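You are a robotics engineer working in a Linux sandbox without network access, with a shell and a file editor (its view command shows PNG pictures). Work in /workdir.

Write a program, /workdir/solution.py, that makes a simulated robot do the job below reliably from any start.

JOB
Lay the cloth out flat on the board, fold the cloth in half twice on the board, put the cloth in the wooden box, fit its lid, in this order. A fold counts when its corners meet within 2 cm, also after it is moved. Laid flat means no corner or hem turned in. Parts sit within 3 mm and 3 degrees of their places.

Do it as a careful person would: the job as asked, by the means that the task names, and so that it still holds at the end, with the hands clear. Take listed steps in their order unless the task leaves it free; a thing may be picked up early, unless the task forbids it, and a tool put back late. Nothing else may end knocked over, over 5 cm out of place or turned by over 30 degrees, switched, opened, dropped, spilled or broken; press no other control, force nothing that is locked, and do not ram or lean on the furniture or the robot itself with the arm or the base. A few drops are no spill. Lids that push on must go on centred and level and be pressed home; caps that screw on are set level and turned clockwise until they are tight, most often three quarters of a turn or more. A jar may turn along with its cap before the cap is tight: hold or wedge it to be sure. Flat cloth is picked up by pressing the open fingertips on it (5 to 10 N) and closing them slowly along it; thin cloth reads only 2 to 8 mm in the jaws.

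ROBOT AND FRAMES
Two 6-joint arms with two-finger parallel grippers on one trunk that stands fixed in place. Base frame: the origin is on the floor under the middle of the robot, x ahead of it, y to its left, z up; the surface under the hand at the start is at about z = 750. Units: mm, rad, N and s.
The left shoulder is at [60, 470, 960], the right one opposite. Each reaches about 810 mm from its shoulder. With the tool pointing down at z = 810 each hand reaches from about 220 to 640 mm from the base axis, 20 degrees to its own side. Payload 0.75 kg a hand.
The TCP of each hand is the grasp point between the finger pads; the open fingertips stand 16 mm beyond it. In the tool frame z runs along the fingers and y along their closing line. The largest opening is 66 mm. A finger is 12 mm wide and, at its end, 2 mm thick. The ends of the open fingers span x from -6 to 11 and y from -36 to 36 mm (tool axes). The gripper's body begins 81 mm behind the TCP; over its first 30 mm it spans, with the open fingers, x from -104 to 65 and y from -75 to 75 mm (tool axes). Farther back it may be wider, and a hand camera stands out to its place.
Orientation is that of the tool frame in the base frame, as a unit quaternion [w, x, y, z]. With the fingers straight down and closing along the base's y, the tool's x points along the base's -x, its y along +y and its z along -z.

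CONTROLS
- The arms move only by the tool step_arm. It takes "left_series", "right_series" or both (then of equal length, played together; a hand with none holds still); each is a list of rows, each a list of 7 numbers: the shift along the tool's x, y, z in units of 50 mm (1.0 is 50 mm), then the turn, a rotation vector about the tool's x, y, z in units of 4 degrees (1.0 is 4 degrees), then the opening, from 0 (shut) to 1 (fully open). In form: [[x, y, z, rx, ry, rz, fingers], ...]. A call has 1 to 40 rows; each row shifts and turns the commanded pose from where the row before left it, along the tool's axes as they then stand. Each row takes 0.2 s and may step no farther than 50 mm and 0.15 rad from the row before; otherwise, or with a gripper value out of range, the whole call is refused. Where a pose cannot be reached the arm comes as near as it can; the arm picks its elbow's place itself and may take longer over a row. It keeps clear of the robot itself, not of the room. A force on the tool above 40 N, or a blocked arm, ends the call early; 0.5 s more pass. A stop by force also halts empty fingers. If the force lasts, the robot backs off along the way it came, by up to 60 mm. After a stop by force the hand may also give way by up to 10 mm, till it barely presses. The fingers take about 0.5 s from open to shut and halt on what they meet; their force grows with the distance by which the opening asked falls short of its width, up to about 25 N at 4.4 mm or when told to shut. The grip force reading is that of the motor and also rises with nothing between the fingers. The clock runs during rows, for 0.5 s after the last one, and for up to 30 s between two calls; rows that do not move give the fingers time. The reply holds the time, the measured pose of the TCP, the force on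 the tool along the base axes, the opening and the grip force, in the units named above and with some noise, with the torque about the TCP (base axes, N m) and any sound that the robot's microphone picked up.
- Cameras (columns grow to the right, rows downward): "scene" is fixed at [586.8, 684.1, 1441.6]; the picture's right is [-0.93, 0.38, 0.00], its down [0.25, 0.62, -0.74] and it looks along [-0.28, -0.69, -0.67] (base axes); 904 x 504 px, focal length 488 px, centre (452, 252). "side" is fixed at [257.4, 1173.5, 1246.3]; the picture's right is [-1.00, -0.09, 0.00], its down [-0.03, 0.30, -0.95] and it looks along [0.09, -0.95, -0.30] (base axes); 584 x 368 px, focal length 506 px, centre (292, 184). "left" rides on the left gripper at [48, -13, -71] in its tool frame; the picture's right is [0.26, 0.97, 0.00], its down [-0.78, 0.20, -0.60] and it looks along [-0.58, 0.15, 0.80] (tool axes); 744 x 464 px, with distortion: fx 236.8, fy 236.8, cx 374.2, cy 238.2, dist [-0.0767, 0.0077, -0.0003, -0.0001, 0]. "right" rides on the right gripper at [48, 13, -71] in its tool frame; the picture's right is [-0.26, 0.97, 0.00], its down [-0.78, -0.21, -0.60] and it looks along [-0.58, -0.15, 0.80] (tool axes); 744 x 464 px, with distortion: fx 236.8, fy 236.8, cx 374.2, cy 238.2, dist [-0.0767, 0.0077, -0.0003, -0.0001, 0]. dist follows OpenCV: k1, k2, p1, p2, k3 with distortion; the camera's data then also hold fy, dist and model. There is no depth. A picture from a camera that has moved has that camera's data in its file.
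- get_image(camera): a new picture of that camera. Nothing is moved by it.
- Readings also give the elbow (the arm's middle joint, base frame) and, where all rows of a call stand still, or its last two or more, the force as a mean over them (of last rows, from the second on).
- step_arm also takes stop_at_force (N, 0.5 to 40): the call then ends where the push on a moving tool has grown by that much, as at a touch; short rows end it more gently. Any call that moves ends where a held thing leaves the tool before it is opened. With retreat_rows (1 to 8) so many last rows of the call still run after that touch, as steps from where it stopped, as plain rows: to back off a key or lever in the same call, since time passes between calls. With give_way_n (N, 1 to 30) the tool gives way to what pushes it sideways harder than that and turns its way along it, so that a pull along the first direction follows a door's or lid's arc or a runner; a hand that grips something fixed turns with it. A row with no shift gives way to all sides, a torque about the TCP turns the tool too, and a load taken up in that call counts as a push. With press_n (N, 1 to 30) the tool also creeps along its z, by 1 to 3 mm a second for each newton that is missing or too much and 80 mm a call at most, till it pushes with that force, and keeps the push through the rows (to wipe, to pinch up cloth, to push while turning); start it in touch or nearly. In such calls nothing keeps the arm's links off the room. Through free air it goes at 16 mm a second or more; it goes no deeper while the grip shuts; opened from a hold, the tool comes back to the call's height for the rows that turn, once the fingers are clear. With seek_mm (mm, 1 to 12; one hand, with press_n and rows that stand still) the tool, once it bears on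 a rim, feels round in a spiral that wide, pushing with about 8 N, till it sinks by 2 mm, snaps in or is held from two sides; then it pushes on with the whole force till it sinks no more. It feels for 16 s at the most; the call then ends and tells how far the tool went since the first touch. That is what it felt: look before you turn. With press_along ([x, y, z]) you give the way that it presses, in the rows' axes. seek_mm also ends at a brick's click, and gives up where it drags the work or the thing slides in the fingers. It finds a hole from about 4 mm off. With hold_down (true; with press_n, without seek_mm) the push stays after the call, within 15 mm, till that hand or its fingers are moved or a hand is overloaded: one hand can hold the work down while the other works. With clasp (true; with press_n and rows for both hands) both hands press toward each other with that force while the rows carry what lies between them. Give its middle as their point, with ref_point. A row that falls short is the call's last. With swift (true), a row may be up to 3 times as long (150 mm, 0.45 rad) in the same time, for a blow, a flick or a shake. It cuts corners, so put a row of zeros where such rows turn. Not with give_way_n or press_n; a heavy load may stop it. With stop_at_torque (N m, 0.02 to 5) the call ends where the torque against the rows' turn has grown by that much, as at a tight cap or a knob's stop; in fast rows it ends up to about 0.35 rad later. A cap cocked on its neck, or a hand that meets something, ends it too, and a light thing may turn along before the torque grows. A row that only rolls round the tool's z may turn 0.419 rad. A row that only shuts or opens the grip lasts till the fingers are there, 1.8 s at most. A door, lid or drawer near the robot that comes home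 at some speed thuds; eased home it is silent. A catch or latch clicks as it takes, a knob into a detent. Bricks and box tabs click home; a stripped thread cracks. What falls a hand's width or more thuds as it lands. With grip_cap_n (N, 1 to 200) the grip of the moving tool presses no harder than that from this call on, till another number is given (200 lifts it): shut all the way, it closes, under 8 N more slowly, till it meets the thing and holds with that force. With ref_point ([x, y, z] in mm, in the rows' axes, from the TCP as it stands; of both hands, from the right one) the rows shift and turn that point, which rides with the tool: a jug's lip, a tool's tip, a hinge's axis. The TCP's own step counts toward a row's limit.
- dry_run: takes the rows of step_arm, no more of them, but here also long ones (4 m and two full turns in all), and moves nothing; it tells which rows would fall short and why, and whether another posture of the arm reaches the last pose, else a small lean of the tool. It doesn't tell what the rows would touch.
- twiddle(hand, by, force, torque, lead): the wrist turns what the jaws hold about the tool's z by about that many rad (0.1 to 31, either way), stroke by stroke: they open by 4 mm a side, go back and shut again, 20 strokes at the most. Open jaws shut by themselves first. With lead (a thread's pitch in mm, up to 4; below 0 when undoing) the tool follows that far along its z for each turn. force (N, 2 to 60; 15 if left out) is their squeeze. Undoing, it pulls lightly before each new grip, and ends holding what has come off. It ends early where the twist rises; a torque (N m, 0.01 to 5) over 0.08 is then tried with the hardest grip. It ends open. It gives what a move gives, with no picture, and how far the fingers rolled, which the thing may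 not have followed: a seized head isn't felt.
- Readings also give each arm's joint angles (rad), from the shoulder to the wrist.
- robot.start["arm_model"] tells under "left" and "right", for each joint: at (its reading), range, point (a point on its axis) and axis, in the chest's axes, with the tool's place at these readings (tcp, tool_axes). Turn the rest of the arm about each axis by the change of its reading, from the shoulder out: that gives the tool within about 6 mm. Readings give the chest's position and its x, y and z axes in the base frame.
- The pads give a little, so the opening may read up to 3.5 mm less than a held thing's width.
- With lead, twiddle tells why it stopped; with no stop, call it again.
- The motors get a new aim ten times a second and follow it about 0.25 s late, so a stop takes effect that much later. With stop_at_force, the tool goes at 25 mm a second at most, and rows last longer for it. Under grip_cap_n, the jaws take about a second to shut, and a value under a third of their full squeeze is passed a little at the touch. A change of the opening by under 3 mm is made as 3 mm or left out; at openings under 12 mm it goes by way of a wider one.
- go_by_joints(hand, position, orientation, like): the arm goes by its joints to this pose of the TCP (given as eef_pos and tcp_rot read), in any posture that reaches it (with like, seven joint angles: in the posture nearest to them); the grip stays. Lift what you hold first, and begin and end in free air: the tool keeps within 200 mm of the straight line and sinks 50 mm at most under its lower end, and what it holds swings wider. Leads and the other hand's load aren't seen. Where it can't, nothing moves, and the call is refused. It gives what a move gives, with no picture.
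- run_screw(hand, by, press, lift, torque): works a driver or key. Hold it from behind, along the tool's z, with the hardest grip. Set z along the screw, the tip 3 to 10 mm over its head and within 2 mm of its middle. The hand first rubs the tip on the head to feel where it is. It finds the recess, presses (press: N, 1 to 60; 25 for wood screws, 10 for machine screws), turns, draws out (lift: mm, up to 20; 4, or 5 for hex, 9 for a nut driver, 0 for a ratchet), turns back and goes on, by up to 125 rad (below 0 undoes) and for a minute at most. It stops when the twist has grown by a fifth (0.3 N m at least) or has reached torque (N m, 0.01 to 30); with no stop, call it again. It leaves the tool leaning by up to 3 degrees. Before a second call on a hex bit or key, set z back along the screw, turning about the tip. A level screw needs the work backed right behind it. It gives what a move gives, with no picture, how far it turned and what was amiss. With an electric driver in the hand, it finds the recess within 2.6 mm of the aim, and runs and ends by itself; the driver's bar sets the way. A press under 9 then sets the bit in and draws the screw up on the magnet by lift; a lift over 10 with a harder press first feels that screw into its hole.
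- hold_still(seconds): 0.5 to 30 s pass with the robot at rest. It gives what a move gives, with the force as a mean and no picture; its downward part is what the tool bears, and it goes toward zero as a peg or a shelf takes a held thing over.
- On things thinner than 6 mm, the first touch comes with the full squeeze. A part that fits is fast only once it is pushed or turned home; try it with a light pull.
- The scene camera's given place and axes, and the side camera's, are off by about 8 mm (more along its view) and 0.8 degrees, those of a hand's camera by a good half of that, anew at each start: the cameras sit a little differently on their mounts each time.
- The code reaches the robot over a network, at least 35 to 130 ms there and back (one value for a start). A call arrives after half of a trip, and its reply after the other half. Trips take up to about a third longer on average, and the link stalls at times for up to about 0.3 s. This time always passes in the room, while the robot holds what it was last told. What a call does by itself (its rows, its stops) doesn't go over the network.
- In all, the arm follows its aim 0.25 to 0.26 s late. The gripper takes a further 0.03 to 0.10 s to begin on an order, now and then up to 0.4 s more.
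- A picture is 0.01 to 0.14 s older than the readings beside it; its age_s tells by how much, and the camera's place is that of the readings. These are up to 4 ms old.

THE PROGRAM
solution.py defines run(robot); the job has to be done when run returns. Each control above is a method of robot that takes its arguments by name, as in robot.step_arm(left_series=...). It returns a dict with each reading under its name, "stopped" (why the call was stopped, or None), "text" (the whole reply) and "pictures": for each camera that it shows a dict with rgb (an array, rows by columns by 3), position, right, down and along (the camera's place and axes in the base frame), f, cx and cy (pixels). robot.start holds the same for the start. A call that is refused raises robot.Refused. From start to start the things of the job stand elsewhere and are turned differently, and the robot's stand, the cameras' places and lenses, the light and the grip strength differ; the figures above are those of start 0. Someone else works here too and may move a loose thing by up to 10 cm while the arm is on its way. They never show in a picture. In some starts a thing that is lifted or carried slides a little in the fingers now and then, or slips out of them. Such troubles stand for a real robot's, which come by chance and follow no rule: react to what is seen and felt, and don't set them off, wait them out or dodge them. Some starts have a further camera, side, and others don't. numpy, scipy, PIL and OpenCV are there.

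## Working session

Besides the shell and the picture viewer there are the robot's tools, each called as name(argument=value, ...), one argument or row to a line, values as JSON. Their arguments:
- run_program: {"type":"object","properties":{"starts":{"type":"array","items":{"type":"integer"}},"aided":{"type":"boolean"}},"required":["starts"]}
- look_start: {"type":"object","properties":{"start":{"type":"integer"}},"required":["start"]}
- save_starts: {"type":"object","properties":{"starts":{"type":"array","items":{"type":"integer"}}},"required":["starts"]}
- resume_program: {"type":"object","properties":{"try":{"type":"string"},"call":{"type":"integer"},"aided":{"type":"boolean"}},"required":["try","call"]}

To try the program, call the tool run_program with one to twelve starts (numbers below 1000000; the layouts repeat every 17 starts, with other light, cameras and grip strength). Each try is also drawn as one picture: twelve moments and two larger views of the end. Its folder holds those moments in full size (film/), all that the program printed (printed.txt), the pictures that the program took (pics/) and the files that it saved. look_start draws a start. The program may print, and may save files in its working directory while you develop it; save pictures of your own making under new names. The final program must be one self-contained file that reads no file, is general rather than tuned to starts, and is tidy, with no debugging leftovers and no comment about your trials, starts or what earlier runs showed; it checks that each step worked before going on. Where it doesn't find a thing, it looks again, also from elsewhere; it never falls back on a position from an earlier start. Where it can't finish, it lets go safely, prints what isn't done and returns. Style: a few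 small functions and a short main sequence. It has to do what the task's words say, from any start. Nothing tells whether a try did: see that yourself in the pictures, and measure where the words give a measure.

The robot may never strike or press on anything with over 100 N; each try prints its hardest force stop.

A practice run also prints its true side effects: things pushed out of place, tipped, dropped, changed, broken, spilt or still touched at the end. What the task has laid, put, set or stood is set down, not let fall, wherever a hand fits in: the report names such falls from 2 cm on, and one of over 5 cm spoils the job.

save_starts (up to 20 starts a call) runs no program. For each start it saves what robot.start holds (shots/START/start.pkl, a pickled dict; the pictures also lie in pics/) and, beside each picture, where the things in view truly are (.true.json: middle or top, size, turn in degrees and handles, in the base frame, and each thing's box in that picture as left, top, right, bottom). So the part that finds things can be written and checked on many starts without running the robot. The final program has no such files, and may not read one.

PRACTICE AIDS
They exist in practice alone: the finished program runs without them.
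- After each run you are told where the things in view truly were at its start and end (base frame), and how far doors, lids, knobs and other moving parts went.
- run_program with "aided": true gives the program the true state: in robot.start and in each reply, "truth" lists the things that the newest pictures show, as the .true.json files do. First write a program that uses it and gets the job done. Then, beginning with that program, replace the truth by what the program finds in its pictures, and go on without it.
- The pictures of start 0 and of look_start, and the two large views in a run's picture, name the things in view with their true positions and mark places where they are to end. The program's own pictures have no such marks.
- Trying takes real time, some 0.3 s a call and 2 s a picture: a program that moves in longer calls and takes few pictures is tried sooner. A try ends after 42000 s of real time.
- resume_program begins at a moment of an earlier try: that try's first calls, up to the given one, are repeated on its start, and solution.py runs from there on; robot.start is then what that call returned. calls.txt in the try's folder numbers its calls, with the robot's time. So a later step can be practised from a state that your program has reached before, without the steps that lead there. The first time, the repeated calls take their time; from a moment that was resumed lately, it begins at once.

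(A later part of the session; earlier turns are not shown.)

```bash
cd /workdir && cat src/f_cloth.py
```

```text
# ---------------------------------------------------------------- spreading the cloth

def work_place(rig, ahead=32, aside=28):
    """A place at most so far from the middle of the board, drawn toward where both hands reach best."""
    toward = (np.array([420.0, 0, 0]) - rig.board.centre) @ turn(UP * rig.board.yaw)
    return place_on(rig.board, np.clip(toward[0], -ahead, ahead), np.clip(toward[1], -aside, aside))


def open_place(rig):
    """A place for the open cloth where the hands have room on both sides of it."""
    return np.array([400.0, max(rig.board.centre[1] + 65, 0), rig.board.centre[2]])


def apart(holds):
    """Whether two hands at these poses keep off each other."""
    (first, first_rot, _), (second, second_rot, _) = holds.values()
    way = heading(bearing(second - first))
    body = np.vstack([Arm.BODY, [(side * 45, 0, -HAND) for side in (1, -1)]])
    return (body @ first_rot.T @ way).max() - (body @ second_rot.T @ way).min() + 20 < length(second - first)


def within_reach(hold):
    if not hold:
        raise Trouble("a hand does not reach the place that it needs")
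    return hold


def on_ground(board, hold):
    """A hold, tilted where only one of its fingers comes down on the board."""
    span = hold.opening * 66
    first, second = off_centre(board, hold.tip + np.outer((-.5, .5), hold.rot[:, 1] * span)) > BOARD / 2
    return Step(hold.tip, hold.rot @ turn(X * (int(second) - int(first)) * BOARD_HEIGHT / span), hold.opening)


def pinch(rig, holds, force=7, slides=None):
    """Press the open fingertips down and close them slowly on the cloth. Gives where they were pressed."""
    holds = {arm: within_reach(hold) for arm, hold in holds.items()}
    rig.park([arm for arm in rig.arms if arm not in holds and not arm.holding])
    rig.move({arm: [arm.step_to(hold.tip + UP * 110, *hold[1:])] for arm, hold in holds.items()}, tries=1)
    pressed = {}
    for tilt in (0, 1.5 * DEG, -1.5 * DEG):
        rig.move({arm: [Step(hold.tip + UP * up, on_ground(rig.board, hold).rot @ turn(X * tilt)) for up in (50, 20, 7)]
                  for arm, hold in holds.items()}, 130)
        rig.press(holds, force, [1.0] * 8)
        pressed.update({arm: Step(arm.goal.tip, hold.rot) for arm, hold in holds.items()})
        widest = max(hold.opening for hold in holds.values())
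        stopped = rig.press(holds, force, [*np.arange(widest - .06, .17, -.06), 0.0, 0.0], slides, grip_cap_n=22)
        for squeeze in (23, 24):
            if stopped or min(arm.squeeze for arm in holds) < 12:
                stopped = rig.press(holds, min(force, 8), [0.0] * 3, grip_cap_n=squeeze)
        holds = {arm: Step(*hold[:2], min(hold.opening + .12, 1)) for arm, hold in holds.items() if not arm.holding}
        if not holds:
            return pressed
        rig.move({arm: [arm.step_to(arm.goal.tip + UP * 30, hold.rot), Step(opening=hold.opening)]
                  for arm, hold in holds.items()})
    raise Trouble("the fingers did not catch the cloth")


def unpinch(rig, holds, slides=None):
    """Open the fingers while they press down, which draws the pinched ridge flat."""
    rig.press(holds, 3, [0.0] * 6 + [*np.linspace(.2, .6, 7)], slides)


def let_go(rig):
    """Lower what hangs in the hands to the board, and open them."""
    loaded = {arm: arm.goal for arm in rig.arms if arm.holding}
    if any(step.tip[2] > rig.board.centre[2] + 65 for step in loaded.values()):
        middle = np.mean([step.tip for step in loaded.values()], 0)
        ends = {arm: Step(work_place(rig) + np.clip(step.tip - middle, -140, 140) * (X + Y), step.rot)
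                for arm, step in loaded.items()}
        with suppress(Trouble):
            rig.park([arm for arm in rig.arms if arm not in loaded])
            rig.carry({arm: rig.rise(arm) for arm in loaded}, shifted(ends, UP * 150), shifted(ends, UP * 20))
    rig.grip(rig.arms, 1.0)


def press_on(rig, places, opening=1.0):
    """Press the fingertips of each hand on the cloth at its place."""
    holds = {arm: within_reach(arm.level_step(place, -arm.side * QUARTER, opening, 30, 30))
             for arm, place in places.items()}
    rig.move({arm: [rig.rise(arm), *(arm.step_to(hold.tip + UP * up, *hold[1:]) for up in (80, 25, 10))]
              for arm, hold in holds.items()})
    rig.press(holds, 5, [opening] * 8)


def drag(rig, shifts):
    """Slide the hands that press on the cloth."""
    goals = {arm: arm.goal.tip + shift for arm, shift in shifts.items()}
    for _ in range(4):
        rests = {arm: (goal - arm.goal.tip) * (X + Y) for arm, goal in goals.items()}
        if any(rests[arm] @ shift > 2.5 * length(shift) for arm, shift in shifts.items()):
            rows = int(max(map(length, rests.values())) / 10) + 3
            rig.press({arm: Step(*arm.goal[:2], arm.opening) for arm in shifts}, 5, [1.0] * rows,
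                      {arm: rest / rows for arm, rest in rests.items()})


def slide_cloth(rig, cloth, goal):
    """Press on the leading part of the open cloth with both hands, and drag it to goal, square to the board."""
    start = Square(*cloth.frame()[:2])
    ahead = np.clip(4 * within(start, goal)[0], -60, 55)
    lefts = {rig.left: np.clip(BOARD / 2 - 22 - within(rig.board, start.centre)[1], 10, 105), rig.right: -115}
    end = Square(np.maximum(goal, (0, -42 - lefts[rig.left], 0)), rig.board.yaw)
    SAY('DO slide', (goal - start.centre).round(), round((start.yaw - rig.board.yaw) / DEG))
    press_on(rig, {arm: place_on(start, ahead, left) for arm, left in lefts.items()})
    drag(rig, {arm: place_on(end, ahead, left + 3 * arm.side) - place_on(start, ahead, left)
               for arm, left in lefts.items()})


def turn_cloth(rig, cloth, goal):
    """Press on the cloth with both hands, and slide it to goal with a quarter turn to the left."""
    def ends(share, up):
        lead = min(share * 2.5, 1)
        frame = Square(mix(start.centre, goal, lead), mix(start.yaw, rig.board.yaw + QUARTER, share))
        return {arm: Step(place_on(frame, 0, arm.side * (108 + 10 * lead) - inward, up),
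                          pointing(frame.yaw + facing, lean * DEG))
                for arm, facing, lean in zip(rig.arms, (-QUARTER, 0), (5, 20))}

    start = Square(*cloth.frame()[:2])
    inward = np.clip(within(rig.board, start.centre)[1] - 75, 0, 25)
    SAY('DO turn', (goal - start.centre).round(), round((start.yaw - rig.board.yaw) / DEG))
    rig.move({arm: [arm.step_to(*step[:2], 1.0)] for arm, step in ends(0, 110).items()})
    rig.carry(ends(0, 16), speed=130)
    rig.press(ends(0, 0), 6, [1.0] * 10)
    rig.carry(*(ends(share, 2) for share in (.2, .4, .6, .8, 1)), speed=60, press_n=6)


def lay_down(rig, ends, way, drop):
    """Trail the hanging cloth onto the board along way, till the hands are at ends."""
    path = [shifted(ends, (UP * up - way * back) * drop) for back, up in (
        (1.2, 1.1), (1.18, 1.0), (.97, .88), (.54, .54), (.28, .18), (.17, .04), (0, 0))]
    rig.carry(path[0])
    rig.carry(*path[1:], speed=160)


def tip_hold(arm, tip):
    """A pose with the fingers astride a narrow tip, or on a broad one to take its top layer alone; or None."""
    depth, opening = (38, .64) if tip.broad else (P['depth'], 1.0)
    place = tip.place + heading(tip.inward) * depth
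    outward = bearing(place - arm.shoulder)
    facing = outward + wrap(tip.inward - outward, np.pi)
    return arm.level_step(place, facing, opening, 20) or arm.level_step(place, facing, min(opening, .8), 90)


def corner_hold(arm, corner, way):
    """A pose with both fingers on a corner, closing along the hem that runs most nearly this way; or None."""
    other, hem = sorted((heading(corner.inward + sign * QUARTER / 2) for sign in (1, -1)), key=way.dot)
    tip = corner.place + hem * 32 + other * 17
    outward = bearing(tip - arm.shoulder) / 2
    return arm.level_step(tip, outward + wrap(bearing(other) - outward, np.pi), .68, 20)


def turned_hold(arm, hold, tip, angle):
    """A level pose at tip, turned from hold by this angle as far as the wrist allows."""
    yaw = bearing(hold.rot[:, 1]) - QUARTER
    outward = bearing(tip - arm.shoulder)
    yaw = outward + np.clip(wrap(yaw - outward) + wrap(angle), -2.2, 2.2)
    return arm.level_step(tip, yaw, None, 30) or Step(tip, pointing(yaw))


def fetch(rig, place):
    """Bring the cloth from a place on the right back to the board. Gives where it then lies."""
    holds = {rig.right: rig.right.level_step(place, bearing(place - rig.right.shoulder), .7, 40)}
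    pinch(rig, holds, 8)
    rig.carry(shifted(holds, UP * 350))
    let_go(rig)
    return work_place(rig)


def shake_out(rig, cloth):
    """Hang the cloth from the left hand and lay it down lengthwise. Gives where it then lies."""
    hold = next(filter(None, (tip_hold(rig.left, tip._replace(broad=False)) for tip in cloth.tips())), None)
    if not hold:
        return fetch(rig, cloth.cells[length(cloth.cells - work_place(rig)).argsort()[len(cloth.cells) // 10]])
    end = Step(np.array([370.0, -90.0, rig.board.centre[2] + 10]), pointing(-60 * DEG))
    pinch(rig, {rig.left: hold})
    rig.carry({rig.left: Step(hold.tip + UP * 330, hold.rot)})
    lay_down(rig, {rig.left: end}, -Y, 410)
    SAY('DO shake')
    rig.grip([rig.left], 1.0)
    return end.tip + Y * 190


def best_pair(rig, cloth, used):
    """The tips that are likeliest to be the ends of one hem, one for each hand and not both just used."""
    def rating(pair):
        span = length(pair[0].place - pair[1].place)
        again = all(length((used - tip.place)[:, :2]).min() < 65 for tip in pair)
        handy = np.interp(span, (140, 250, 330, 350), (0, 1, 1, .3))
        handy *= abs(pair[0].place - pair[1].place)[1] / span + 3
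        return pair[0].merit * pair[1].merit * handy / (1 + 9 * again)

    for pair in sorted(filter(rating, combinations(cloth.tips(), 2)), key=rating, reverse=True)[:8]:
        for left, right in sorted(permutations(pair), key=lambda order: order[1].place[1]):
            holds = {rig.left: tip_hold(rig.left, left), rig.right: tip_hold(rig.right, right)}
            if left.place[1] > right.place[1] - 80 and all(holds.values()) and apart(holds):
                return {rig.left: left, rig.right: right}
    return None


def draw_taut(rig, holds, span):
    """Draw the hands apart, high over the table, till the cloth holds them back. Gives its length between them."""
    for span in np.arange(min(span - 12, 260), 440, 18):
        rig.carry({arm: Step(open_place(rig) + Y * arm.side * span / 2 + UP * 330, hold.rot)
                   for arm, hold in holds.items()})
        reached = length(rig.left.pose()[0] - rig.right.pose()[0])
        if reached < span - 12:
            break
    return reached - 13


def stretch_out(rig, cloth, pair):
    """Hang the cloth by two tips, draw it taut and lay it down. Gives where it then lies."""
    def ends(span):
        middle = open_place(rig) + way * 137 + Y * max(span / 2 - 190, 0) + UP * 8
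        return {arm: turned_hold(arm, hold, middle + Y * arm.side * span / 2,
                                 bearing(-way - Y * arm.side) - pair[arm].inward) for arm, hold in holds.items()}

    holds = {arm: tip_hold(arm, tip) for arm, tip in pair.items()}
    left, right = (hold.tip for hold in holds.values())
    way = X * np.sign(np.cross(left - right, cloth.cells.mean(0) - right)[2])
    pinch(rig, holds)
    rig.carry(shifted(holds, UP * 200))
    span = draw_taut(rig, ends(CLOTH - 25), length(left - right))
    lay_down(rig, ends(span), way, np.interp(span, (300, 400), (285, 215)))
    SAY('DO stretch', int(span), [arm.width for arm in holds], int(way[0]))
    rig.grip(holds, 1.0)
    return open_place(rig)


def hem_holds(rig, corners):
    """Holds on two of these corners that end one hem, and the length that it lacks; or None."""
    def rating(pair):
        return -sum(corner.merit + .02 * abs(np.cos(corner.inward)) for corner in pair)

    for left, right in sorted(permutations(corners, 2), key=rating):
        hem = left.place - right.place
        way, angles = hem / length(hem), wrap(np.array([right.inward, left.inward + np.pi]) - bearing(hem))
        if 265 < length(hem) < 335 and way[1] > .5 and angles.prod() < 0 and abs(abs(angles) - .8).max() < .45:
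            holds = {rig.left: corner_hold(rig.left, left, -way), rig.right: corner_hold(rig.right, right, way)}
            if all(holds.values()) and apart(holds):
                return holds, CLOTH - length(hem)
    return None


def take_hem(rig, holds, lack, middle):
    """Pinch and lift both ends of a hem. Gives the poses that will hold it stretched across middle."""
    left, right = (hold.tip for hold in holds.values())
    along, across = bearing(left - right), rig.board.yaw + QUARTER
    pinch(rig, holds, slides={arm: -2 * arm.side * heading(along) for arm in holds})
    span = length(rig.left.goal.tip - rig.right.goal.tip) + lack - 6
    SAY('DO hem', [(a.width, rig.robot.nearest(a.goal.tip)[:2]) for a in holds], round(lack), round(span))
    rig.carry(shifted(holds, UP * 200 + (work_place(rig) - mix(left, right, .5)) / 2))
    return {arm: turned_hold(arm, hold, middle + heading(across) * arm.side * span / 2, across - along)
            for arm, hold in holds.items()}


def release_hem(rig, ends):
    """Set the hands down inward, so that the corners trail outward, and draw the hem flat."""
    outward = {arm: arm.side * heading(rig.board.yaw + QUARTER) for arm in ends}
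    rig.move({arm: [Step(end.tip - outward[arm] * inward + UP * up, end.rot) for inward, up in ((-2, 12), (17, 7))]
              for arm, end in ends.items()}, 40)
    unpinch(rig, ends, {arm: outward[arm] * 6.8 for arm in ends})


def lay_flat(rig, cloth, holds, lack):
    """Hang the cloth by both ends of a hem and trail it onto the board. Gives where it then lies."""
    left, right = (hold.tip for hold in holds.values())
    way = heading(rig.board.yaw) * np.sign(np.cross(left - right, cloth.cells.mean(0) - right)[2])
    ends = take_hem(rig, holds, lack, work_place(rig) - X * 6 + way * 138)
    lay_down(rig, shifted(ends, UP * 20), way, 275)
    release_hem(rig, ends)
    return work_place(rig)


class Hem:
    """A side hem, pinched up by the other hand so that the hand on its side can get it between its fingers."""

    def __init__(self, rig, cloth, arm, middle, inset):
        self.rig, self.arm, self.holder, self.inset = rig, arm, rig.arms[arm is rig.left], inset
        self.way, self.out = cloth.axes() * [[1], [arm.side]]
        self.place = middle + self.out * cloth.at(cloth.mask, middle + np.arange(220)[:, None] * self.out).sum()
        self.hold = self.holder.level_step(self.place - self.out * inset, bearing(self.out), .66, 10, 6)
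        pinch(rig, {self.holder: self.hold})

    def held(self, along, up):
        return self.holder.step_to(self.place - self.out * (self.inset + 3) + self.way * along + UP * up,
                                   pointing(bearing(self.out), 40 * DEG))

    def jaws(self, along, inside, up, roll, opening, slant=0):
        """The pose with the lower fingertip there. The hand is rolled and slanted ahead by so many degrees."""
        rot = sideways(self.arm, bearing(self.way) + slant * DEG * self.arm.side, 54, roll)
        lower = self.place - self.out * inside + self.way * along + UP * up
        return self.arm.step_to(*over_finger(lower, rot, opening))

    def enter(self, start, stop, inside, slant):
        """Lift the hem, reach under it at start, and gather it between the fingers on the way along it to stop."""
        rig, arm, holder, jaws, end = self.rig, self.arm, self.holder, self.jaws, np.sign(stop)
        rig.move({holder: [self.held(0, 60)]})
        rig.move({arm: [jaws(start, -40, up, 40 * end, .8) for up in (100, 25)]})
        rig.robot.both(('tent',), [arm])
        rig.move({arm: [jaws(start, -25, 10, 40 * end, .8), Step(), jaws(start, inside - 10, 8, 40 * end, .8)]}, 80)
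        rig.move({holder: [self.held(0, 48), self.held(0, 36)],
                  arm: [jaws((start + stop) / 2, inside - 4, 13, 25 * end, .55, slant * end / 2),
                        jaws(stop, inside, 17, 10 * end, .2, slant * end)]}, 40)

    def withdraw(self):
        clear = self.arm.step_to(self.arm.goal.tip + self.out * 86 + UP * 70, self.arm.goal.rot)
        self.rig.move({self.arm: [Step(opening=.5), Step(), clear]}, grip_cap_n=200)


def sideways(arm, yaw, lean, roll=0):
    """A hand pointing across yaw from its own side, one finger above the other, and rolled forward; in degrees."""
    return pointing(yaw - arm.side * QUARTER, lean * DEG) @ turn(-UP * arm.side * (90 + roll) * DEG)


def over_finger(lower, rot, opening):
    """The step that brings the lower fingertip to this place."""
    return Step(lower + rot[:, 1] * np.sign(rot[2, 1]) * opening * 33, rot, opening)


def comb_hem(rig, cloth, arm, ends):
    """Draw these ends of a side hem through the nearly shut fingers, which opens corners that are turned in."""
    hem = Hem(rig, cloth, arm, cloth.frame()[0], 19)
    SAY('DO comb', arm.name[0], ends, hem.holder.width)
    for end in ends:
        hem.enter(10 * end, 50 * end, 44, 9)
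        rig.move({arm: [Step(opening=P['gap']), Step(), Step()]}, grip_cap_n=200)
        SAY('bit', arm.width, arm.squeeze)
        if arm.squeeze < 8:
            rig.move({hem.holder: [hem.held(-end * back, 27) for back in (5, 20, 35)],
                      arm: [hem.jaws(end * along, inside, 16, 0, P['gap'], end * slant)
                            for along, inside, slant in P['path']]}, 60)
        hem.withdraw()
    rig.move({hem.holder: [Step(hem.hold.tip + UP * 10, hem.hold.rot)]}, 100)
    unpinch(rig, {hem.holder: hem.hold})


def stretch_hem(rig, cloth, side):
    """Press on both ends of the far, left, near or right hem (side 0 to 3), and draw its pleats out."""
    corners = cloth.outer_corners()
    first, second = corners[[(0, 3), (0, 1), (1, 2), (2, 3)][side], :]
    way, lack = heading(bearing(first - second)), CLOTH + 6 - length(first - second)
    inward = np.cross(UP, way) * np.sign(np.cross(UP, way) @ (corners.mean(0) - first))
    SAY('DO pull', side, round(lack))
    press_on(rig, {arm: corner + inward * 24 - way * arm.side * 42 for arm, corner in zip(rig.arms, (first, second))}, .1)
    drag(rig, {arm: way * arm.side * lack / 2 for arm in rig.arms})


def lies_flat(cloth, bluntness=9):
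    """Whether the cloth is a full square with four sharp corners."""
    SAY('flat?', round(cloth.share, 2), *([cloth.sides().round(), cloth.bluntness().round()] if cloth.share > .7 else []))
    return cloth.share > .95 and cloth.sides().min() > CLOTH - 15 and cloth.bluntness().max() < bluntness


def attempt(rig, action, cloth, *arguments):
    """Try an action on the cloth. Gives the cloth as it then lies."""
    with recovering(rig):
        action(rig, cloth, *arguments)
    cloth = find_cloth(rig, cloth.cells.mean(0))
    rig.robot.t and lies_flat(cloth)
    return cloth


def bring(rig, cloth, goal, slack):
    """Slide the cloth till it lies square to the board, within slack of goal. Gives it as it then lies."""
    for _ in range(3):
        middle, yaw, _ = cloth.frame()
        if length(goal - middle) > slack or abs(yaw - rig.board.yaw) > slack / 2 * DEG:
            cloth = attempt(rig, slide_cloth, cloth, goal)
    return cloth


def smooth(rig, cloth):
    """Stretch the hems that are short. Gives the cloth as it then lies."""
    for side in cloth.sides().argsort():
        if cloth.sides()[side] < CLOTH - 11:
            cloth = attempt(rig, stretch_hem, cloth, side)
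    return cloth


def tidy(rig, cloth, again):
    """Stretch the hems, and comb those that stay short or blunt. Gives the cloth as it then lies."""
    if not again and cloth.sides().min() > CLOTH - 45 and cloth.bluntness().max() < 9:
        return smooth(rig, cloth)
    if cloth.sides() @ (-1, 1, -1, 1) > (-10 if again > 1 else 20):
        cloth = attempt(rig, turn_cloth, bring(rig, cloth, work_place(rig), 50), work_place(rig))
    for arm, corners, side in ((rig.right, [3, 2], 3), (rig.left, [0, 1], 1)):
        faulty = (cloth.bluntness()[corners] > 9) | (cloth.sides()[side] < CLOTH - 15)
        if faulty.any() and cloth.share > .65:
            goal = open_place(rig)
            goal[1] = goal[1] if arm is rig.right else np.clip(cloth.frame()[0][1], work_place(rig)[1], -10)
            cloth = attempt(rig, comb_hem, bring(rig, cloth, goal, 22), arm, np.array([1, -1])[faulty])
            cloth = attempt(rig, stretch_hem, cloth, side)
    return smooth(rig, cloth) if cloth.sides().min() > CLOTH - 45 else cloth


def spread(rig):
    """Shake, stretch and comb the cloth till it lies flat on the board."""
    place, used, shares, bluntness = place_on(rig.board, 0, 300), np.zeros((1, 3)), [], 9
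    for _ in range(P['rounds']):
        with recovering(rig):
            cloth = find_cloth(rig, place)
            place, shares = cloth.cells.mean(0), [*shares, cloth.share]
            enough = NEARLY_OPEN - .11 * (sum(share > .6 for share in shares) > 2)
            for again in range(5):
                if rig.robot.t > P['until']: raise SystemError
                if cloth.share > enough and not lies_flat(cloth, bluntness):
                    cloth = tidy(rig, cloth, again)
                if lies_flat(cloth, bluntness):
                    cloth = smooth(rig, bring(rig, cloth, work_place(rig, 25, 25), 16))
                    if lies_flat(cloth, bluntness) and off_centre(rig.board, cloth.cells).max() < BOARD / 2 - 3:
                        return cloth
            stuck = len(shares) > 4 and max(shares[-3:]) < min(max(shares[:-3]) + .05, enough)
            hem, pair = hem_holds(rig, cloth.square_corners()), best_pair(rig, cloth, used)
            if lies_flat(cloth, 16):
                print("one corner stays a little blunt")
                bluntness = 16
            elif stuck or np.ptp(cloth.cells, axis=0).max() < 240 or not (hem or pair):
                place, shares = shake_out(rig, cloth), []
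            else:
                place = lay_flat(rig, cloth, *hem) if hem else stretch_out(rig, cloth, pair)
        used = np.array([arm.goal.tip for arm in rig.arms])
    raise Trouble("the cloth does not come to lie flat")


@contextmanager
def recovering(rig):
    """Report trouble, let go safely and carry on."""
    try:
        yield
    except (Trouble, rig.robot.Refused) as trouble:
        SAY('TROUBLE', [arm.width for arm in rig.arms])
        print(trouble)
        with suppress(Trouble, rig.robot.Refused):
            let_go(rig)
```

```bash
cd /workdir && cat src/g_fold.py src/h_box.py src/i_main.py
```

```text
# ---------------------------------------------------------------- folding

def shut_on_cloth(rig, arm, layers):
    """Shut the fingers. Gives whether they hold so many layers by their faces."""
    rig.move({arm: [Step(opening=0.0), Step(), Step()]}, grip_cap_n=10)
    SAY('gripped', arm.width, arm.squeeze, rig.robot.in_hand(arm) if rig.look(arm) else 0)
    return abs(arm.width - 1.1 - .8 * layers) < .45


class Edge:
    """The left edge of the board, where the left hand gets under a far (end 1) or near (end -1) corner."""

    def __init__(self, rig, corner, end):
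        self.rig, self.arm, self.end, self.ahead = rig, rig.left, end, within(rig.board, corner)[0]

    def jaws(self, aside, inside, up, opening=1.0, lean=62):
        """The pose with the lower fingertip so far aside from the corner and inside the edge."""
        lower = place_on(self.rig.board, self.ahead - self.end * aside, BOARD / 2 - inside, up)
        return over_finger(lower, sideways(self.arm, self.rig.board.yaw, lean, 90 + 90 * self.end), opening)

    def overhang(self):
        """Look from beside the board. Notes where the corner is, and gives how far the hem beside it juts out."""
        rig, arm, board = self.rig, self.arm, self.rig.board
        rig.move({arm: [rig.rise(arm), self.jaws(50, -50, 90), self.jaws(50, -40, 38 + 11 * self.end), Step(), Step()]})
        view, points = rig.look(arm), ground(place_on(board, self.ahead, BOARD / 2), board.yaw, 60, 1.5)
        colours, cells = view.colours(view.pixels(points)), within(board, points) - Y * BOARD / 2
        jutting = (cells[..., 1] > 3) & (warmth(colours) > 0) & (colours[..., 0] > 80) & view.shows(points)
        cells = cells[largest_part(ndimage.binary_opening(jutting | Cloth.pale(view, colours, board), np.ones((4, 4))))]
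        if len(cells) < 200:
            raise Trouble("the left hand does not see its corner")
        self.ahead = cells[(cells @ (Y + X * self.end)).argmax(), 0]
        return cells[abs(cells[:, 0] - self.ahead + self.end * 20) < 6, 1].max(initial=-60)

    def take(self, layers, aside, shift):
        """Get all layers between the fingers. Several are stiff enough to be shifted on up the lower finger."""
        rig, arm, jaws = self.rig, self.arm, self.jaws
        for wanted in (8, 6, 12) if layers == 1 else (4, 0, 8):
            for rest in range(4, -1, -1):
                overhang = self.overhang()
                SAY('lack', round(wanted - overhang), rig.robot.nearest(place_on(rig.board, self.ahead, BOARD / 2 + overhang)))
                if -3 * layers < overhang - wanted < 6 or not rest:
                    break
                shift(wanted - overhang)
            rig.move({arm: [jaws(aside, -17 - max(overhang, 0), up) for up in (15, 0)]}, 100)
            rig.press({arm: arm.goal}, 2, [1.0] * 6)
            rig.press({arm: arm.goal}, 2, [1.0] * 8, {arm: (jaws(aside, 4, 0).tip - arm.goal.tip) * (X + Y) / 8})
            if layers > 1:
                shift(P['deep'] - overhang)
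            reached = (self.ahead - within(rig.board, arm.goal.tip)[0]) * self.end
            rig.robot.both(('at edge', arm.pose()[0] - jaws(0, 0, -6).tip), [arm])
            rig.move({arm: [jaws(reached, *point) for point in (
                (-2, 4), (-1, 6, .7, 59), (1, 8, .4, 56), (2, 10, .12, 54))]}, 16)
            if shut_on_cloth(rig, arm, layers):
                return
            rig.move({arm: [jaws(reached, inside, 10, .6, 58) for inside in (0, -55)]}, 60, grip_cap_n=200)
        raise Trouble("the left hand missed its corner")

    def take_layers(self, layers, aside):
        """Take a corner of the folded cloth, which the right hand shifts."""
        rig, across = self.rig, heading(self.rig.board.yaw + QUARTER)
        place = place_on(rig.board, self.ahead - self.end * 60, BOARD / 2 - 62)
        press_on(rig, {rig.right: place - across * max(place[1] + .65 * place[0] - 345, 0)})
        self.take(layers, aside, lambda far: drag(rig, {rig.right: across * far}))


def take_from_hem(rig, cloth):
    """Take the near right corner by its faces with the right hand, while the left one holds its hem up."""
    (left, right), (way, across) = rig.arms, cloth.axes()
    hem = Hem(rig, cloth, right, cloth.outer_corners()[2] + way * P['d'] + across * 60, 32)
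    for start in (3, -10, 15):
        hem.enter(start, -25, 33, 0)
        if shut_on_cloth(rig, right, 1):
            break
        hem.withdraw()
    else:
        raise Trouble("the right hand missed its corner")
    rig.move({left: [Step(hem.hold.tip + UP * 10 - way * 10, hem.hold.rot)],
              right: [hem.jaws(-60, 33, 16, 0, 0.0)]}, 80)
    unpinch(rig, {left: hem.hold})
    rig.move({left: [rig.rise(left)], right: [hem.jaws(-80, 48, 16, 0, 0.0)]})


def held_corner(rig, arm, view):
    """How far the corner in these fingers lies to their side and behind their tips, as the other hand sees it."""
    tip, rot = arm.pose()
    plane = ground(np.zeros(3), 0, 70, 1)[..., (1, 2, 0)]
    colours = view.colours(view.pixels(tip + plane @ rot.T))
    red = colours[..., 0]
    pale = Cloth.pale(view, colours, rig.board) & (red > .55 * np.median(red[80:110, 50:90]))
    pale = largest_part(ndimage.binary_fill_holes(ndimage.binary_opening(pale, np.ones((3, 3)))))
    finger = plane[ndimage.binary_closing(pale, np.ones((1, 31))) & ~pale & (length(plane - 4 * X) < 16)]
    end = finger[finger[:, 2] > finger[:, 2].max() - 4].mean(0) - 4 * X if len(finger) > 15 else np.zeros(3)
    cells = plane[pale] - end
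    if (length(cells) < 20).sum() < 100:
        raise Trouble(f"the corner in the {arm.name} hand is not in view")
    aside, _, ahead = cells[(cells @ (X - 1.3 * UP)).argmax()]
    aside = mix(aside, cells[cells[:, 2] < 12, 0].max(), .6)
    SAY('held', round(aside), round(ahead), end[::2].round(), rig.robot.in_hand(arm))
    return aside, min(ahead - 5, -7)


def lower_corner(rig, arm, way):
    """The far corner of the cloth's lower half, as the hand sees it that carries the upper half."""
    part = Cloth([rig.look(arm)], arm.goal.tip + way * 110, rig.board, 100)
    SAY('lower', rig.robot.nearest(part.corner(way, np.cross(UP, way) * arm.side))[:2])
    return part.corner(way, np.cross(UP, way) * arm.side)


def carry_over(rig, held, follow=lambda step, roll: {}):
    """Roll the hands over with the corners that they hold, to just above the far corners. Gives their last poses."""
    def poses(places, on, up, roll):
        steps = {arm: Step(place + way * on + UP * up, sideways(arm, yaw, 54 + 24 * np.sin(roll * DEG) ** 2, roll))
                 for arm, place in places.items()}
        return {**steps, **follow(steps[rig.left], roll)}

    yaw, (way, across, _) = rig.board.yaw, turn(UP * rig.board.yaw).T
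    span = CLOTH - 10 + sum(ahead for _, ahead in held.values())
    places = {arm: rig.left.goal.tip - UP * 13 - across * span * (arm is rig.right) for arm in held}
    rig.carry(*(poses(places, *point) for point in (
        (0, 55, 25), (5, 105, 55), (15, 135, 85), (75, 110, 120), (105, 90, 135))), speed=120)
    rig.robot.both('top')
    places = {arm: lower_corner(rig, arm, way) - way * aside + across * arm.side * ahead
              for arm, (aside, ahead) in held.items()}
    rig.carry(poses(places, -30, 55, 170), speed=100)
    rig.robot.both('mid')
    rig.carry(poses(places, -6, 24, 180), speed=100)
    return {arm: poses(places, 0, 16, 180)[arm] for arm in held}


def let_slip(rig, ends, path=((25, 1), (50, 10), (55, 70))):
    """Lift the upper fingers at these poses, and draw the hands back and up along a path."""
    rig.move({arm: [end] for arm, end in ends.items()}, 40)
    rig.robot.both(('laid', [arm.pose()[0] - end.tip for arm, end in ends.items()]))
    ends = {arm: over_finger(end.tip - UP * 2, end.rot, .5) for arm, end in ends.items()}
    rig.move({arm: [end, Step()] for arm, end in ends.items()}, 30, grip_cap_n=200)
    rig.move({arm: [arm.step_to(end.tip - heading(bearing(end.rot[:, 2])) * back + UP * up, end.rot)
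                    for back, up in path] for arm, end in ends.items()}, 60)


def first_fold(rig, cloth):
    """Take both near corners by their faces, and carry them over to the far ones."""
    def shift(lack):
        press_on(rig, {left: place_on(rig.board, edge.ahead + 32, BOARD / 2 - 25 - max(lack, 0))}, .5)
        if lack > 0:
            rig.carry(shifted({right: right.goal}, across * lack), speed=80)
        drag(rig, {left: across * lack})
        if lack < 0:
            rig.carry(shifted({right: right.goal}, across * lack), speed=80)

    (left, right), across = rig.arms, heading(rig.board.yaw + QUARTER)
    goal = place_on(rig.board, 0, max(72, P['ymin'] - rig.board.centre[1]))
    cloth = smooth(rig, bring(rig, cloth, np.r_[425, goal[1:]], 12))
    take_from_hem(rig, cloth)
    edge = Edge(rig, cloth.outer_corners()[1], -1)
    edge.take(1, 18, shift)
    held = {arm: held_corner(rig, arm, rig.look(other)) for arm, other in permutations(rig.arms)}
    let_slip(rig, carry_over(rig, held))


def turn_strip(rig, cloth):
    """Turn the strip so that its hems lie along the left edge of the board, and press its fold flat."""
    goal = place_on(rig.board, np.clip(418 - place_on(rig.board, 0, 170)[0], -25, 45), 138)
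    cloth = attempt(rig, turn_cloth, cloth, np.minimum(place_on(rig.board, 30, 70), (410, 30, np.inf)))
    near, far = cloth.outer_corners()[2:] + Y * 6
    holds = filter(None, (rig.right.level_step(mix(near, far, share), bearing(far - near) + QUARTER, 1.0)
                          for share in (.135, .237, .446, .554, .763, .865)))
    rig.move({rig.right: [Step(hold.tip + UP * up, *hold[1:]) for hold in holds for up in (45, 15, -8, -8, 45)]}, 150)
    rig.park([rig.right])
    press_on(rig, {rig.left: cloth.frame()[0] + Y * 25})
    drag(rig, {rig.left: goal - cloth.frame()[0]})
    return goal


def second_fold(rig, cloth):
    """Carry the near end of the strip over to its far end."""
    def follow(step, roll):
        return {right: Step(step.tip + across * span + UP * roll / 12 + way * (lead * np.cos(roll * DEG) - roll / 7), hold.rot)}

    (left, right), (way, across) = rig.arms, cloth.axes()
    Edge(rig, cloth.outer_corners()[1], -1).take_layers(2, 18)
    rig.move({right: [rig.rise(right), lookout(right, left.goal.tip - across * 100, .55), Step()]})
    view = rig.look(right)
    held = {left: held_corner(rig, left, view)}
    corner = Cloth([view], left.goal.tip, rig.board, 170).corner(-way, -across)
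    hold = right.level_step(corner + way * 18 + across * 20, bearing(across), .72, 20, 30)
    pinch(rig, {right: hold}, 10, {right: 2 * way})
    lead, span = np.array([way, across]) @ (right.goal.tip - left.goal.tip)
    ends = carry_over(rig, held, follow)
    rig.grip([right], 1.0)
    rig.move({right: [right.step_to(right.goal.tip + way * on + UP * up, hold.rot, opening) for on, up, opening in (
        (0, 35, 1.0), (-30, 35, .1), (-30, -18, .1), (20, -19, .1), (55, -21, .1), (35, 25, .1))]}, 80)
    let_slip(rig, ends)
    rig.park([right])
    press_on(rig, {left: ends[left].tip - UP * 12 + way * (held[left][0] - 18) - across * (held[left][1] + 14)}, .1)


# ---------------------------------------------------------------- box and lid

def spot_wood(view, board):
    """The rough places of the box and of the lid, which is the one with a dark knob."""
    def free(points):
        return np.all([off_centre(square, points) > size / 2 for square, size in zip(squares, (BOARD, BOX))], 0)

    def knob(square):
        red = view.colours(view.pixels(ground(square.centre + UP * 20, 0, 40, 2)))[..., 0]
        return ndimage.black_tophat(ndimage.uniform_filter(red, 5), 25)[10:-10, 10:-10].max() / np.median(red)

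    squares = [board]
    for _ in range(2):
        squares.append(find_square(view, place_on(board, 40, -380, LID_HEIGHT - BOARD_HEIGHT), 380, BOX, free)[1])
    box, lid = sorted(squares[1:], key=knob)
    return Square(box.centre + UP * (BOX_HEIGHT - LID_HEIGHT), box.yaw), lid


def fit_slab(views, rough, height, spread, least):
    """The top of the box or the lid, fitted to at least so many points of its outline in these views."""
    def square(x):
        return Square(rough.centre + x[:3] * (spread, spread, 2), wrap(rough.yaw, QUARTER) + x[3] * 5 * DEG)

    x, agreeing = fit_outlines(lambda x: [(view, *slab_outline(square(x), BOX, height, view.place)) for view in views],
                               4, (45, 25, 10, 4))
    SAY('fit', x.round(1), agreeing, square(x).centre, round(square(x).yaw / DEG, 1))
    if agreeing < least:
        raise Trouble("the box or its lid is not where it was seen")
    return square(x)


def look_down(rig, centre):
    """Pictures of centre from above, with the right hand turned three ways."""
    arm, views = rig.right, []
    for yaw in (60, 0, -60):
        rig.move({arm: [rig.rise(arm), arm.step_to(centre, pointing(yaw * DEG), 1.0, 230), Step()]})
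        views.append(rig.look(arm))
    return views


def find_box_and_lid(rig):
    """Spot both with the scene camera, or else with the hand's, and measure them from nearby."""
    rig.park(rig.arms)
    for left in (None, -380, -480, -280):
        if left:
            rig.move({rig.right: [rig.right.step_to(place_on(rig.board, 40, left), pointing(QUARTER), 1.0, 380)]})
        box, lid = spot_wood(rig.look(rig.right) if left else rig.scene(), rig.board)
        try:
            return [fit_slab(look_down(rig, rough.centre), rough, height, 25, 70)
                    for rough, height in ((box, BOX_HEIGHT), (lid, LID_PLATE))]
        except Trouble as trouble:
            print(trouble)
    raise Trouble("the box and its lid are not in view")


def pick_up(rig, cloth):
    """Take all layers of the folded cloth at the board's edge, and hand them to the right hand by their corners."""
    (left, right), (way, across) = rig.arms, cloth.axes()
    corner = place_on(rig.board, P['xp'] - place_on(rig.board, 0, BOARD / 2)[0], BOARD / 2)
    press_on(rig, {left: cloth.frame()[0]})
    drag(rig, {left: corner - cloth.outer_corners()[0]})
    rig.park([left])
    Edge(rig, corner, 1).take_layers(4, 22)
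    rig.park([right])
    start = left.goal.tip
    rig.carry(*({left: Step(start - (way + across) * back + UP * up, sideways(left, rig.board.yaw, lean, roll))}
                for back, up, lean, roll in ((5, 50, 45, 160), (20, 120, 35, 140), (60, 235, 35, 120))), speed=100)
    rig.carry({left: Step(np.array([400, 20, start[2] + 235]), sideways(left, 0, 35, 90))}, speed=120)
    tip, rot = left.pose()
    for beside, inside in ((-2, 18), (-8, 24), (-14, 30)):
        jaws = [Step(tip + rot @ (aside, 0, inside), rot[:, ::-1] * -1, 1.0) for aside in (120, 75, beside)]
        rig.move({right: jaws[:2]})
        rig.robot.both('before')
        rig.move({right: jaws[2:]}, 60)
        rig.robot.both('in')
        if shut_on_cloth(rig, right, 4):
            rig.move({left: [Step(opening=.4), Step(), Step(tip - rot[:, 2] * 70, rot)]}, 80, grip_cap_n=200)
            return rig.park([left])
        rig.move({right: [Step(opening=1.0), jaws[1]]}, 80, grip_cap_n=200)
    raise Trouble("the right hand missed the corners")


def stow(rig, box):
    """Trail the folded cloth that hangs in the right hand into the box. Gives the box."""
    def held(across, up, share=0.0):
        rot = sideways(arm, box.yaw + mix(42, 80, share) * DEG, mix(38, 44, share), mix(90, 180, share))
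        return {arm: Step(place_on(box, across, across, up - BOX_DEPTH), rot)}

    arm = rig.right
    rig.carry(held(-55, 245), speed=150)
    seen = fit_slab([rig.look(arm), rig.scene()], box, BOX_HEIGHT, 25, 15)
    box = seen if length(seen.centre - box.centre) > 18 else box
    rig.carry(*(held(*point) for point in (
        (-58, 205), (-80, 186), (-54, 160), (-4, 103, .3), (28, 58, .8), (35, 30, 1))), speed=80)
    let_slip(rig, {arm: arm.goal}, ((20, 10), (45, 35), (50, 80)))
    return box


def take_lid(rig, lid):
    """Grip the knob with the fingertips on the lid."""
    arm, outward = rig.right, bearing(lid.centre - rig.right.shoulder)
    hold = within_reach(arm.level_step(lid.centre, outward + wrap(lid.yaw + QUARTER / 2 - outward, QUARTER), 1.0, 40))
    rig.move({arm: [rig.rise(arm), *(arm.step_to(hold.tip + UP * up, hold.rot, 1.0) for up in (130, 60))]})
    if length(fit_slab([rig.look(arm)], lid, LID_PLATE, 25, 8).centre - lid.centre) > 7:
        raise Trouble("the lid has moved")
    rig.carry({arm: Step(hold.tip + UP * 9, hold.rot)}, speed=100)
    grip_knob(rig)


def grip_knob(rig):
    rig.press({rig.right: rig.right.goal}, 3, [1.0] * 6 + [.8, .6, .5, .42, .34, 0.0, 0.0], grip_cap_n=200)
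    if abs(rig.right.width - KNOB) > 4:
        raise Trouble("the fingers missed the knob")


def put_lid_on(rig, box, lid):
    """Take the lid, see how it sits in the hand, and press it home. If it stays too high, lay it back."""
    def too_high():
        SAY('lid at', arm.goal.tip - home[arm].tip, round(arm.goal.tip[2] - taken[arm].tip[2], 1))
        return arm.goal.tip[2] - taken[arm].tip[2] > BOX_HEIGHT - LID_PLATE + 3.5

    arm = rig.right
    take_lid(rig, lid)
    taken = {arm: arm.goal}
    rig.carry(shifted(taken, UP * 90), speed=100)
    tip, rot = arm.pose()
    held = fit_slab([rig.look(arm)], Square(lid.centre + tip - taken[arm].tip, lid.yaw), LID_PLATE, 3, 0)
    swing = turn(UP * wrap(box.yaw - held.yaw, QUARTER))
    home = {arm: Step(box.centre + UP * LID_PLATE + swing @ (tip - held.centre), swing @ rot)}
    rig.carry(shifted(home, UP * 55), speed=120)
    rig.carry(shifted(home, UP * 14), speed=60)
    rig.press(home, 10, [0.0] * 12)
    if too_high():
        rig.press(home, 15, [0.0] * 5, seek_mm=6)
    rig.press(home, 20, [0.0] * 4 + [1.0] * 8)
    rig.press(home, 3, [1.0] * 8)
    if too_high():
        grip_knob(rig)
        rig.carry(shifted(home, UP * 55), shifted(taken, UP * 90), shifted(taken, UP * 4), speed=100)
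        raise Trouble("the lid did not go home")


# ---------------------------------------------------------------- the job

def check_fold(rig, place, depth, width):
    """Look at the folded cloth. Where its sides show that the corners do not meet, undo the fold."""
    cloth = find_cloth(rig, place)
    excess = cloth.sides() - (width, depth, width, depth)
    SAY('check', depth, width, excess.round(), round(cloth.share, 2), rig.robot.offsets())
    if excess.max() > 22 or excess.min() < -25:
        P['tries'] > 1 and fetch(rig, cloth.cells.mean(0))
        raise Trouble("the fold is not true")
    return cloth


def fold_twice(rig, cloth):
    """Fold the flat cloth to a strip, and the strip to a square. Gives where that then lies."""
    first_fold(rig, cloth)
    place = turn_strip(rig, check_fold(rig, work_place(rig), CLOTH / 2, CLOTH))
    second_fold(rig, check_fold(rig, place, CLOTH, CLOTH / 2))
    return place + X * 30


def pack_cloth(rig):
    for _ in range(P['tries']):
        with recovering(rig):
            place = fold_twice(rig, spread(rig))
            box, _ = find_box_and_lid(rig)
            pick_up(rig, check_fold(rig, place, CLOTH / 2, CLOTH / 2))
            box = stow(rig, box)
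            cloth = Cloth(look_down(rig, box.centre), box.centre, rig.board, 200)
            SAY('in box', round(cloth.share, 2), off_centre(box, cloth.cells).max().round(), cloth.sides().round(), rig.robot.offsets())
            return
    raise Trouble("the cloth could not be folded and put away")


def close_box(rig):
    for _ in range(3):
        with recovering(rig):
            return put_lid_on(rig, *find_box_and_lid(rig))
    raise Trouble("the lid is not on")


def main(rig):
    calibrate(rig)
    pack_cloth(rig)
    close_box(rig)
    rig.park(rig.arms)
```

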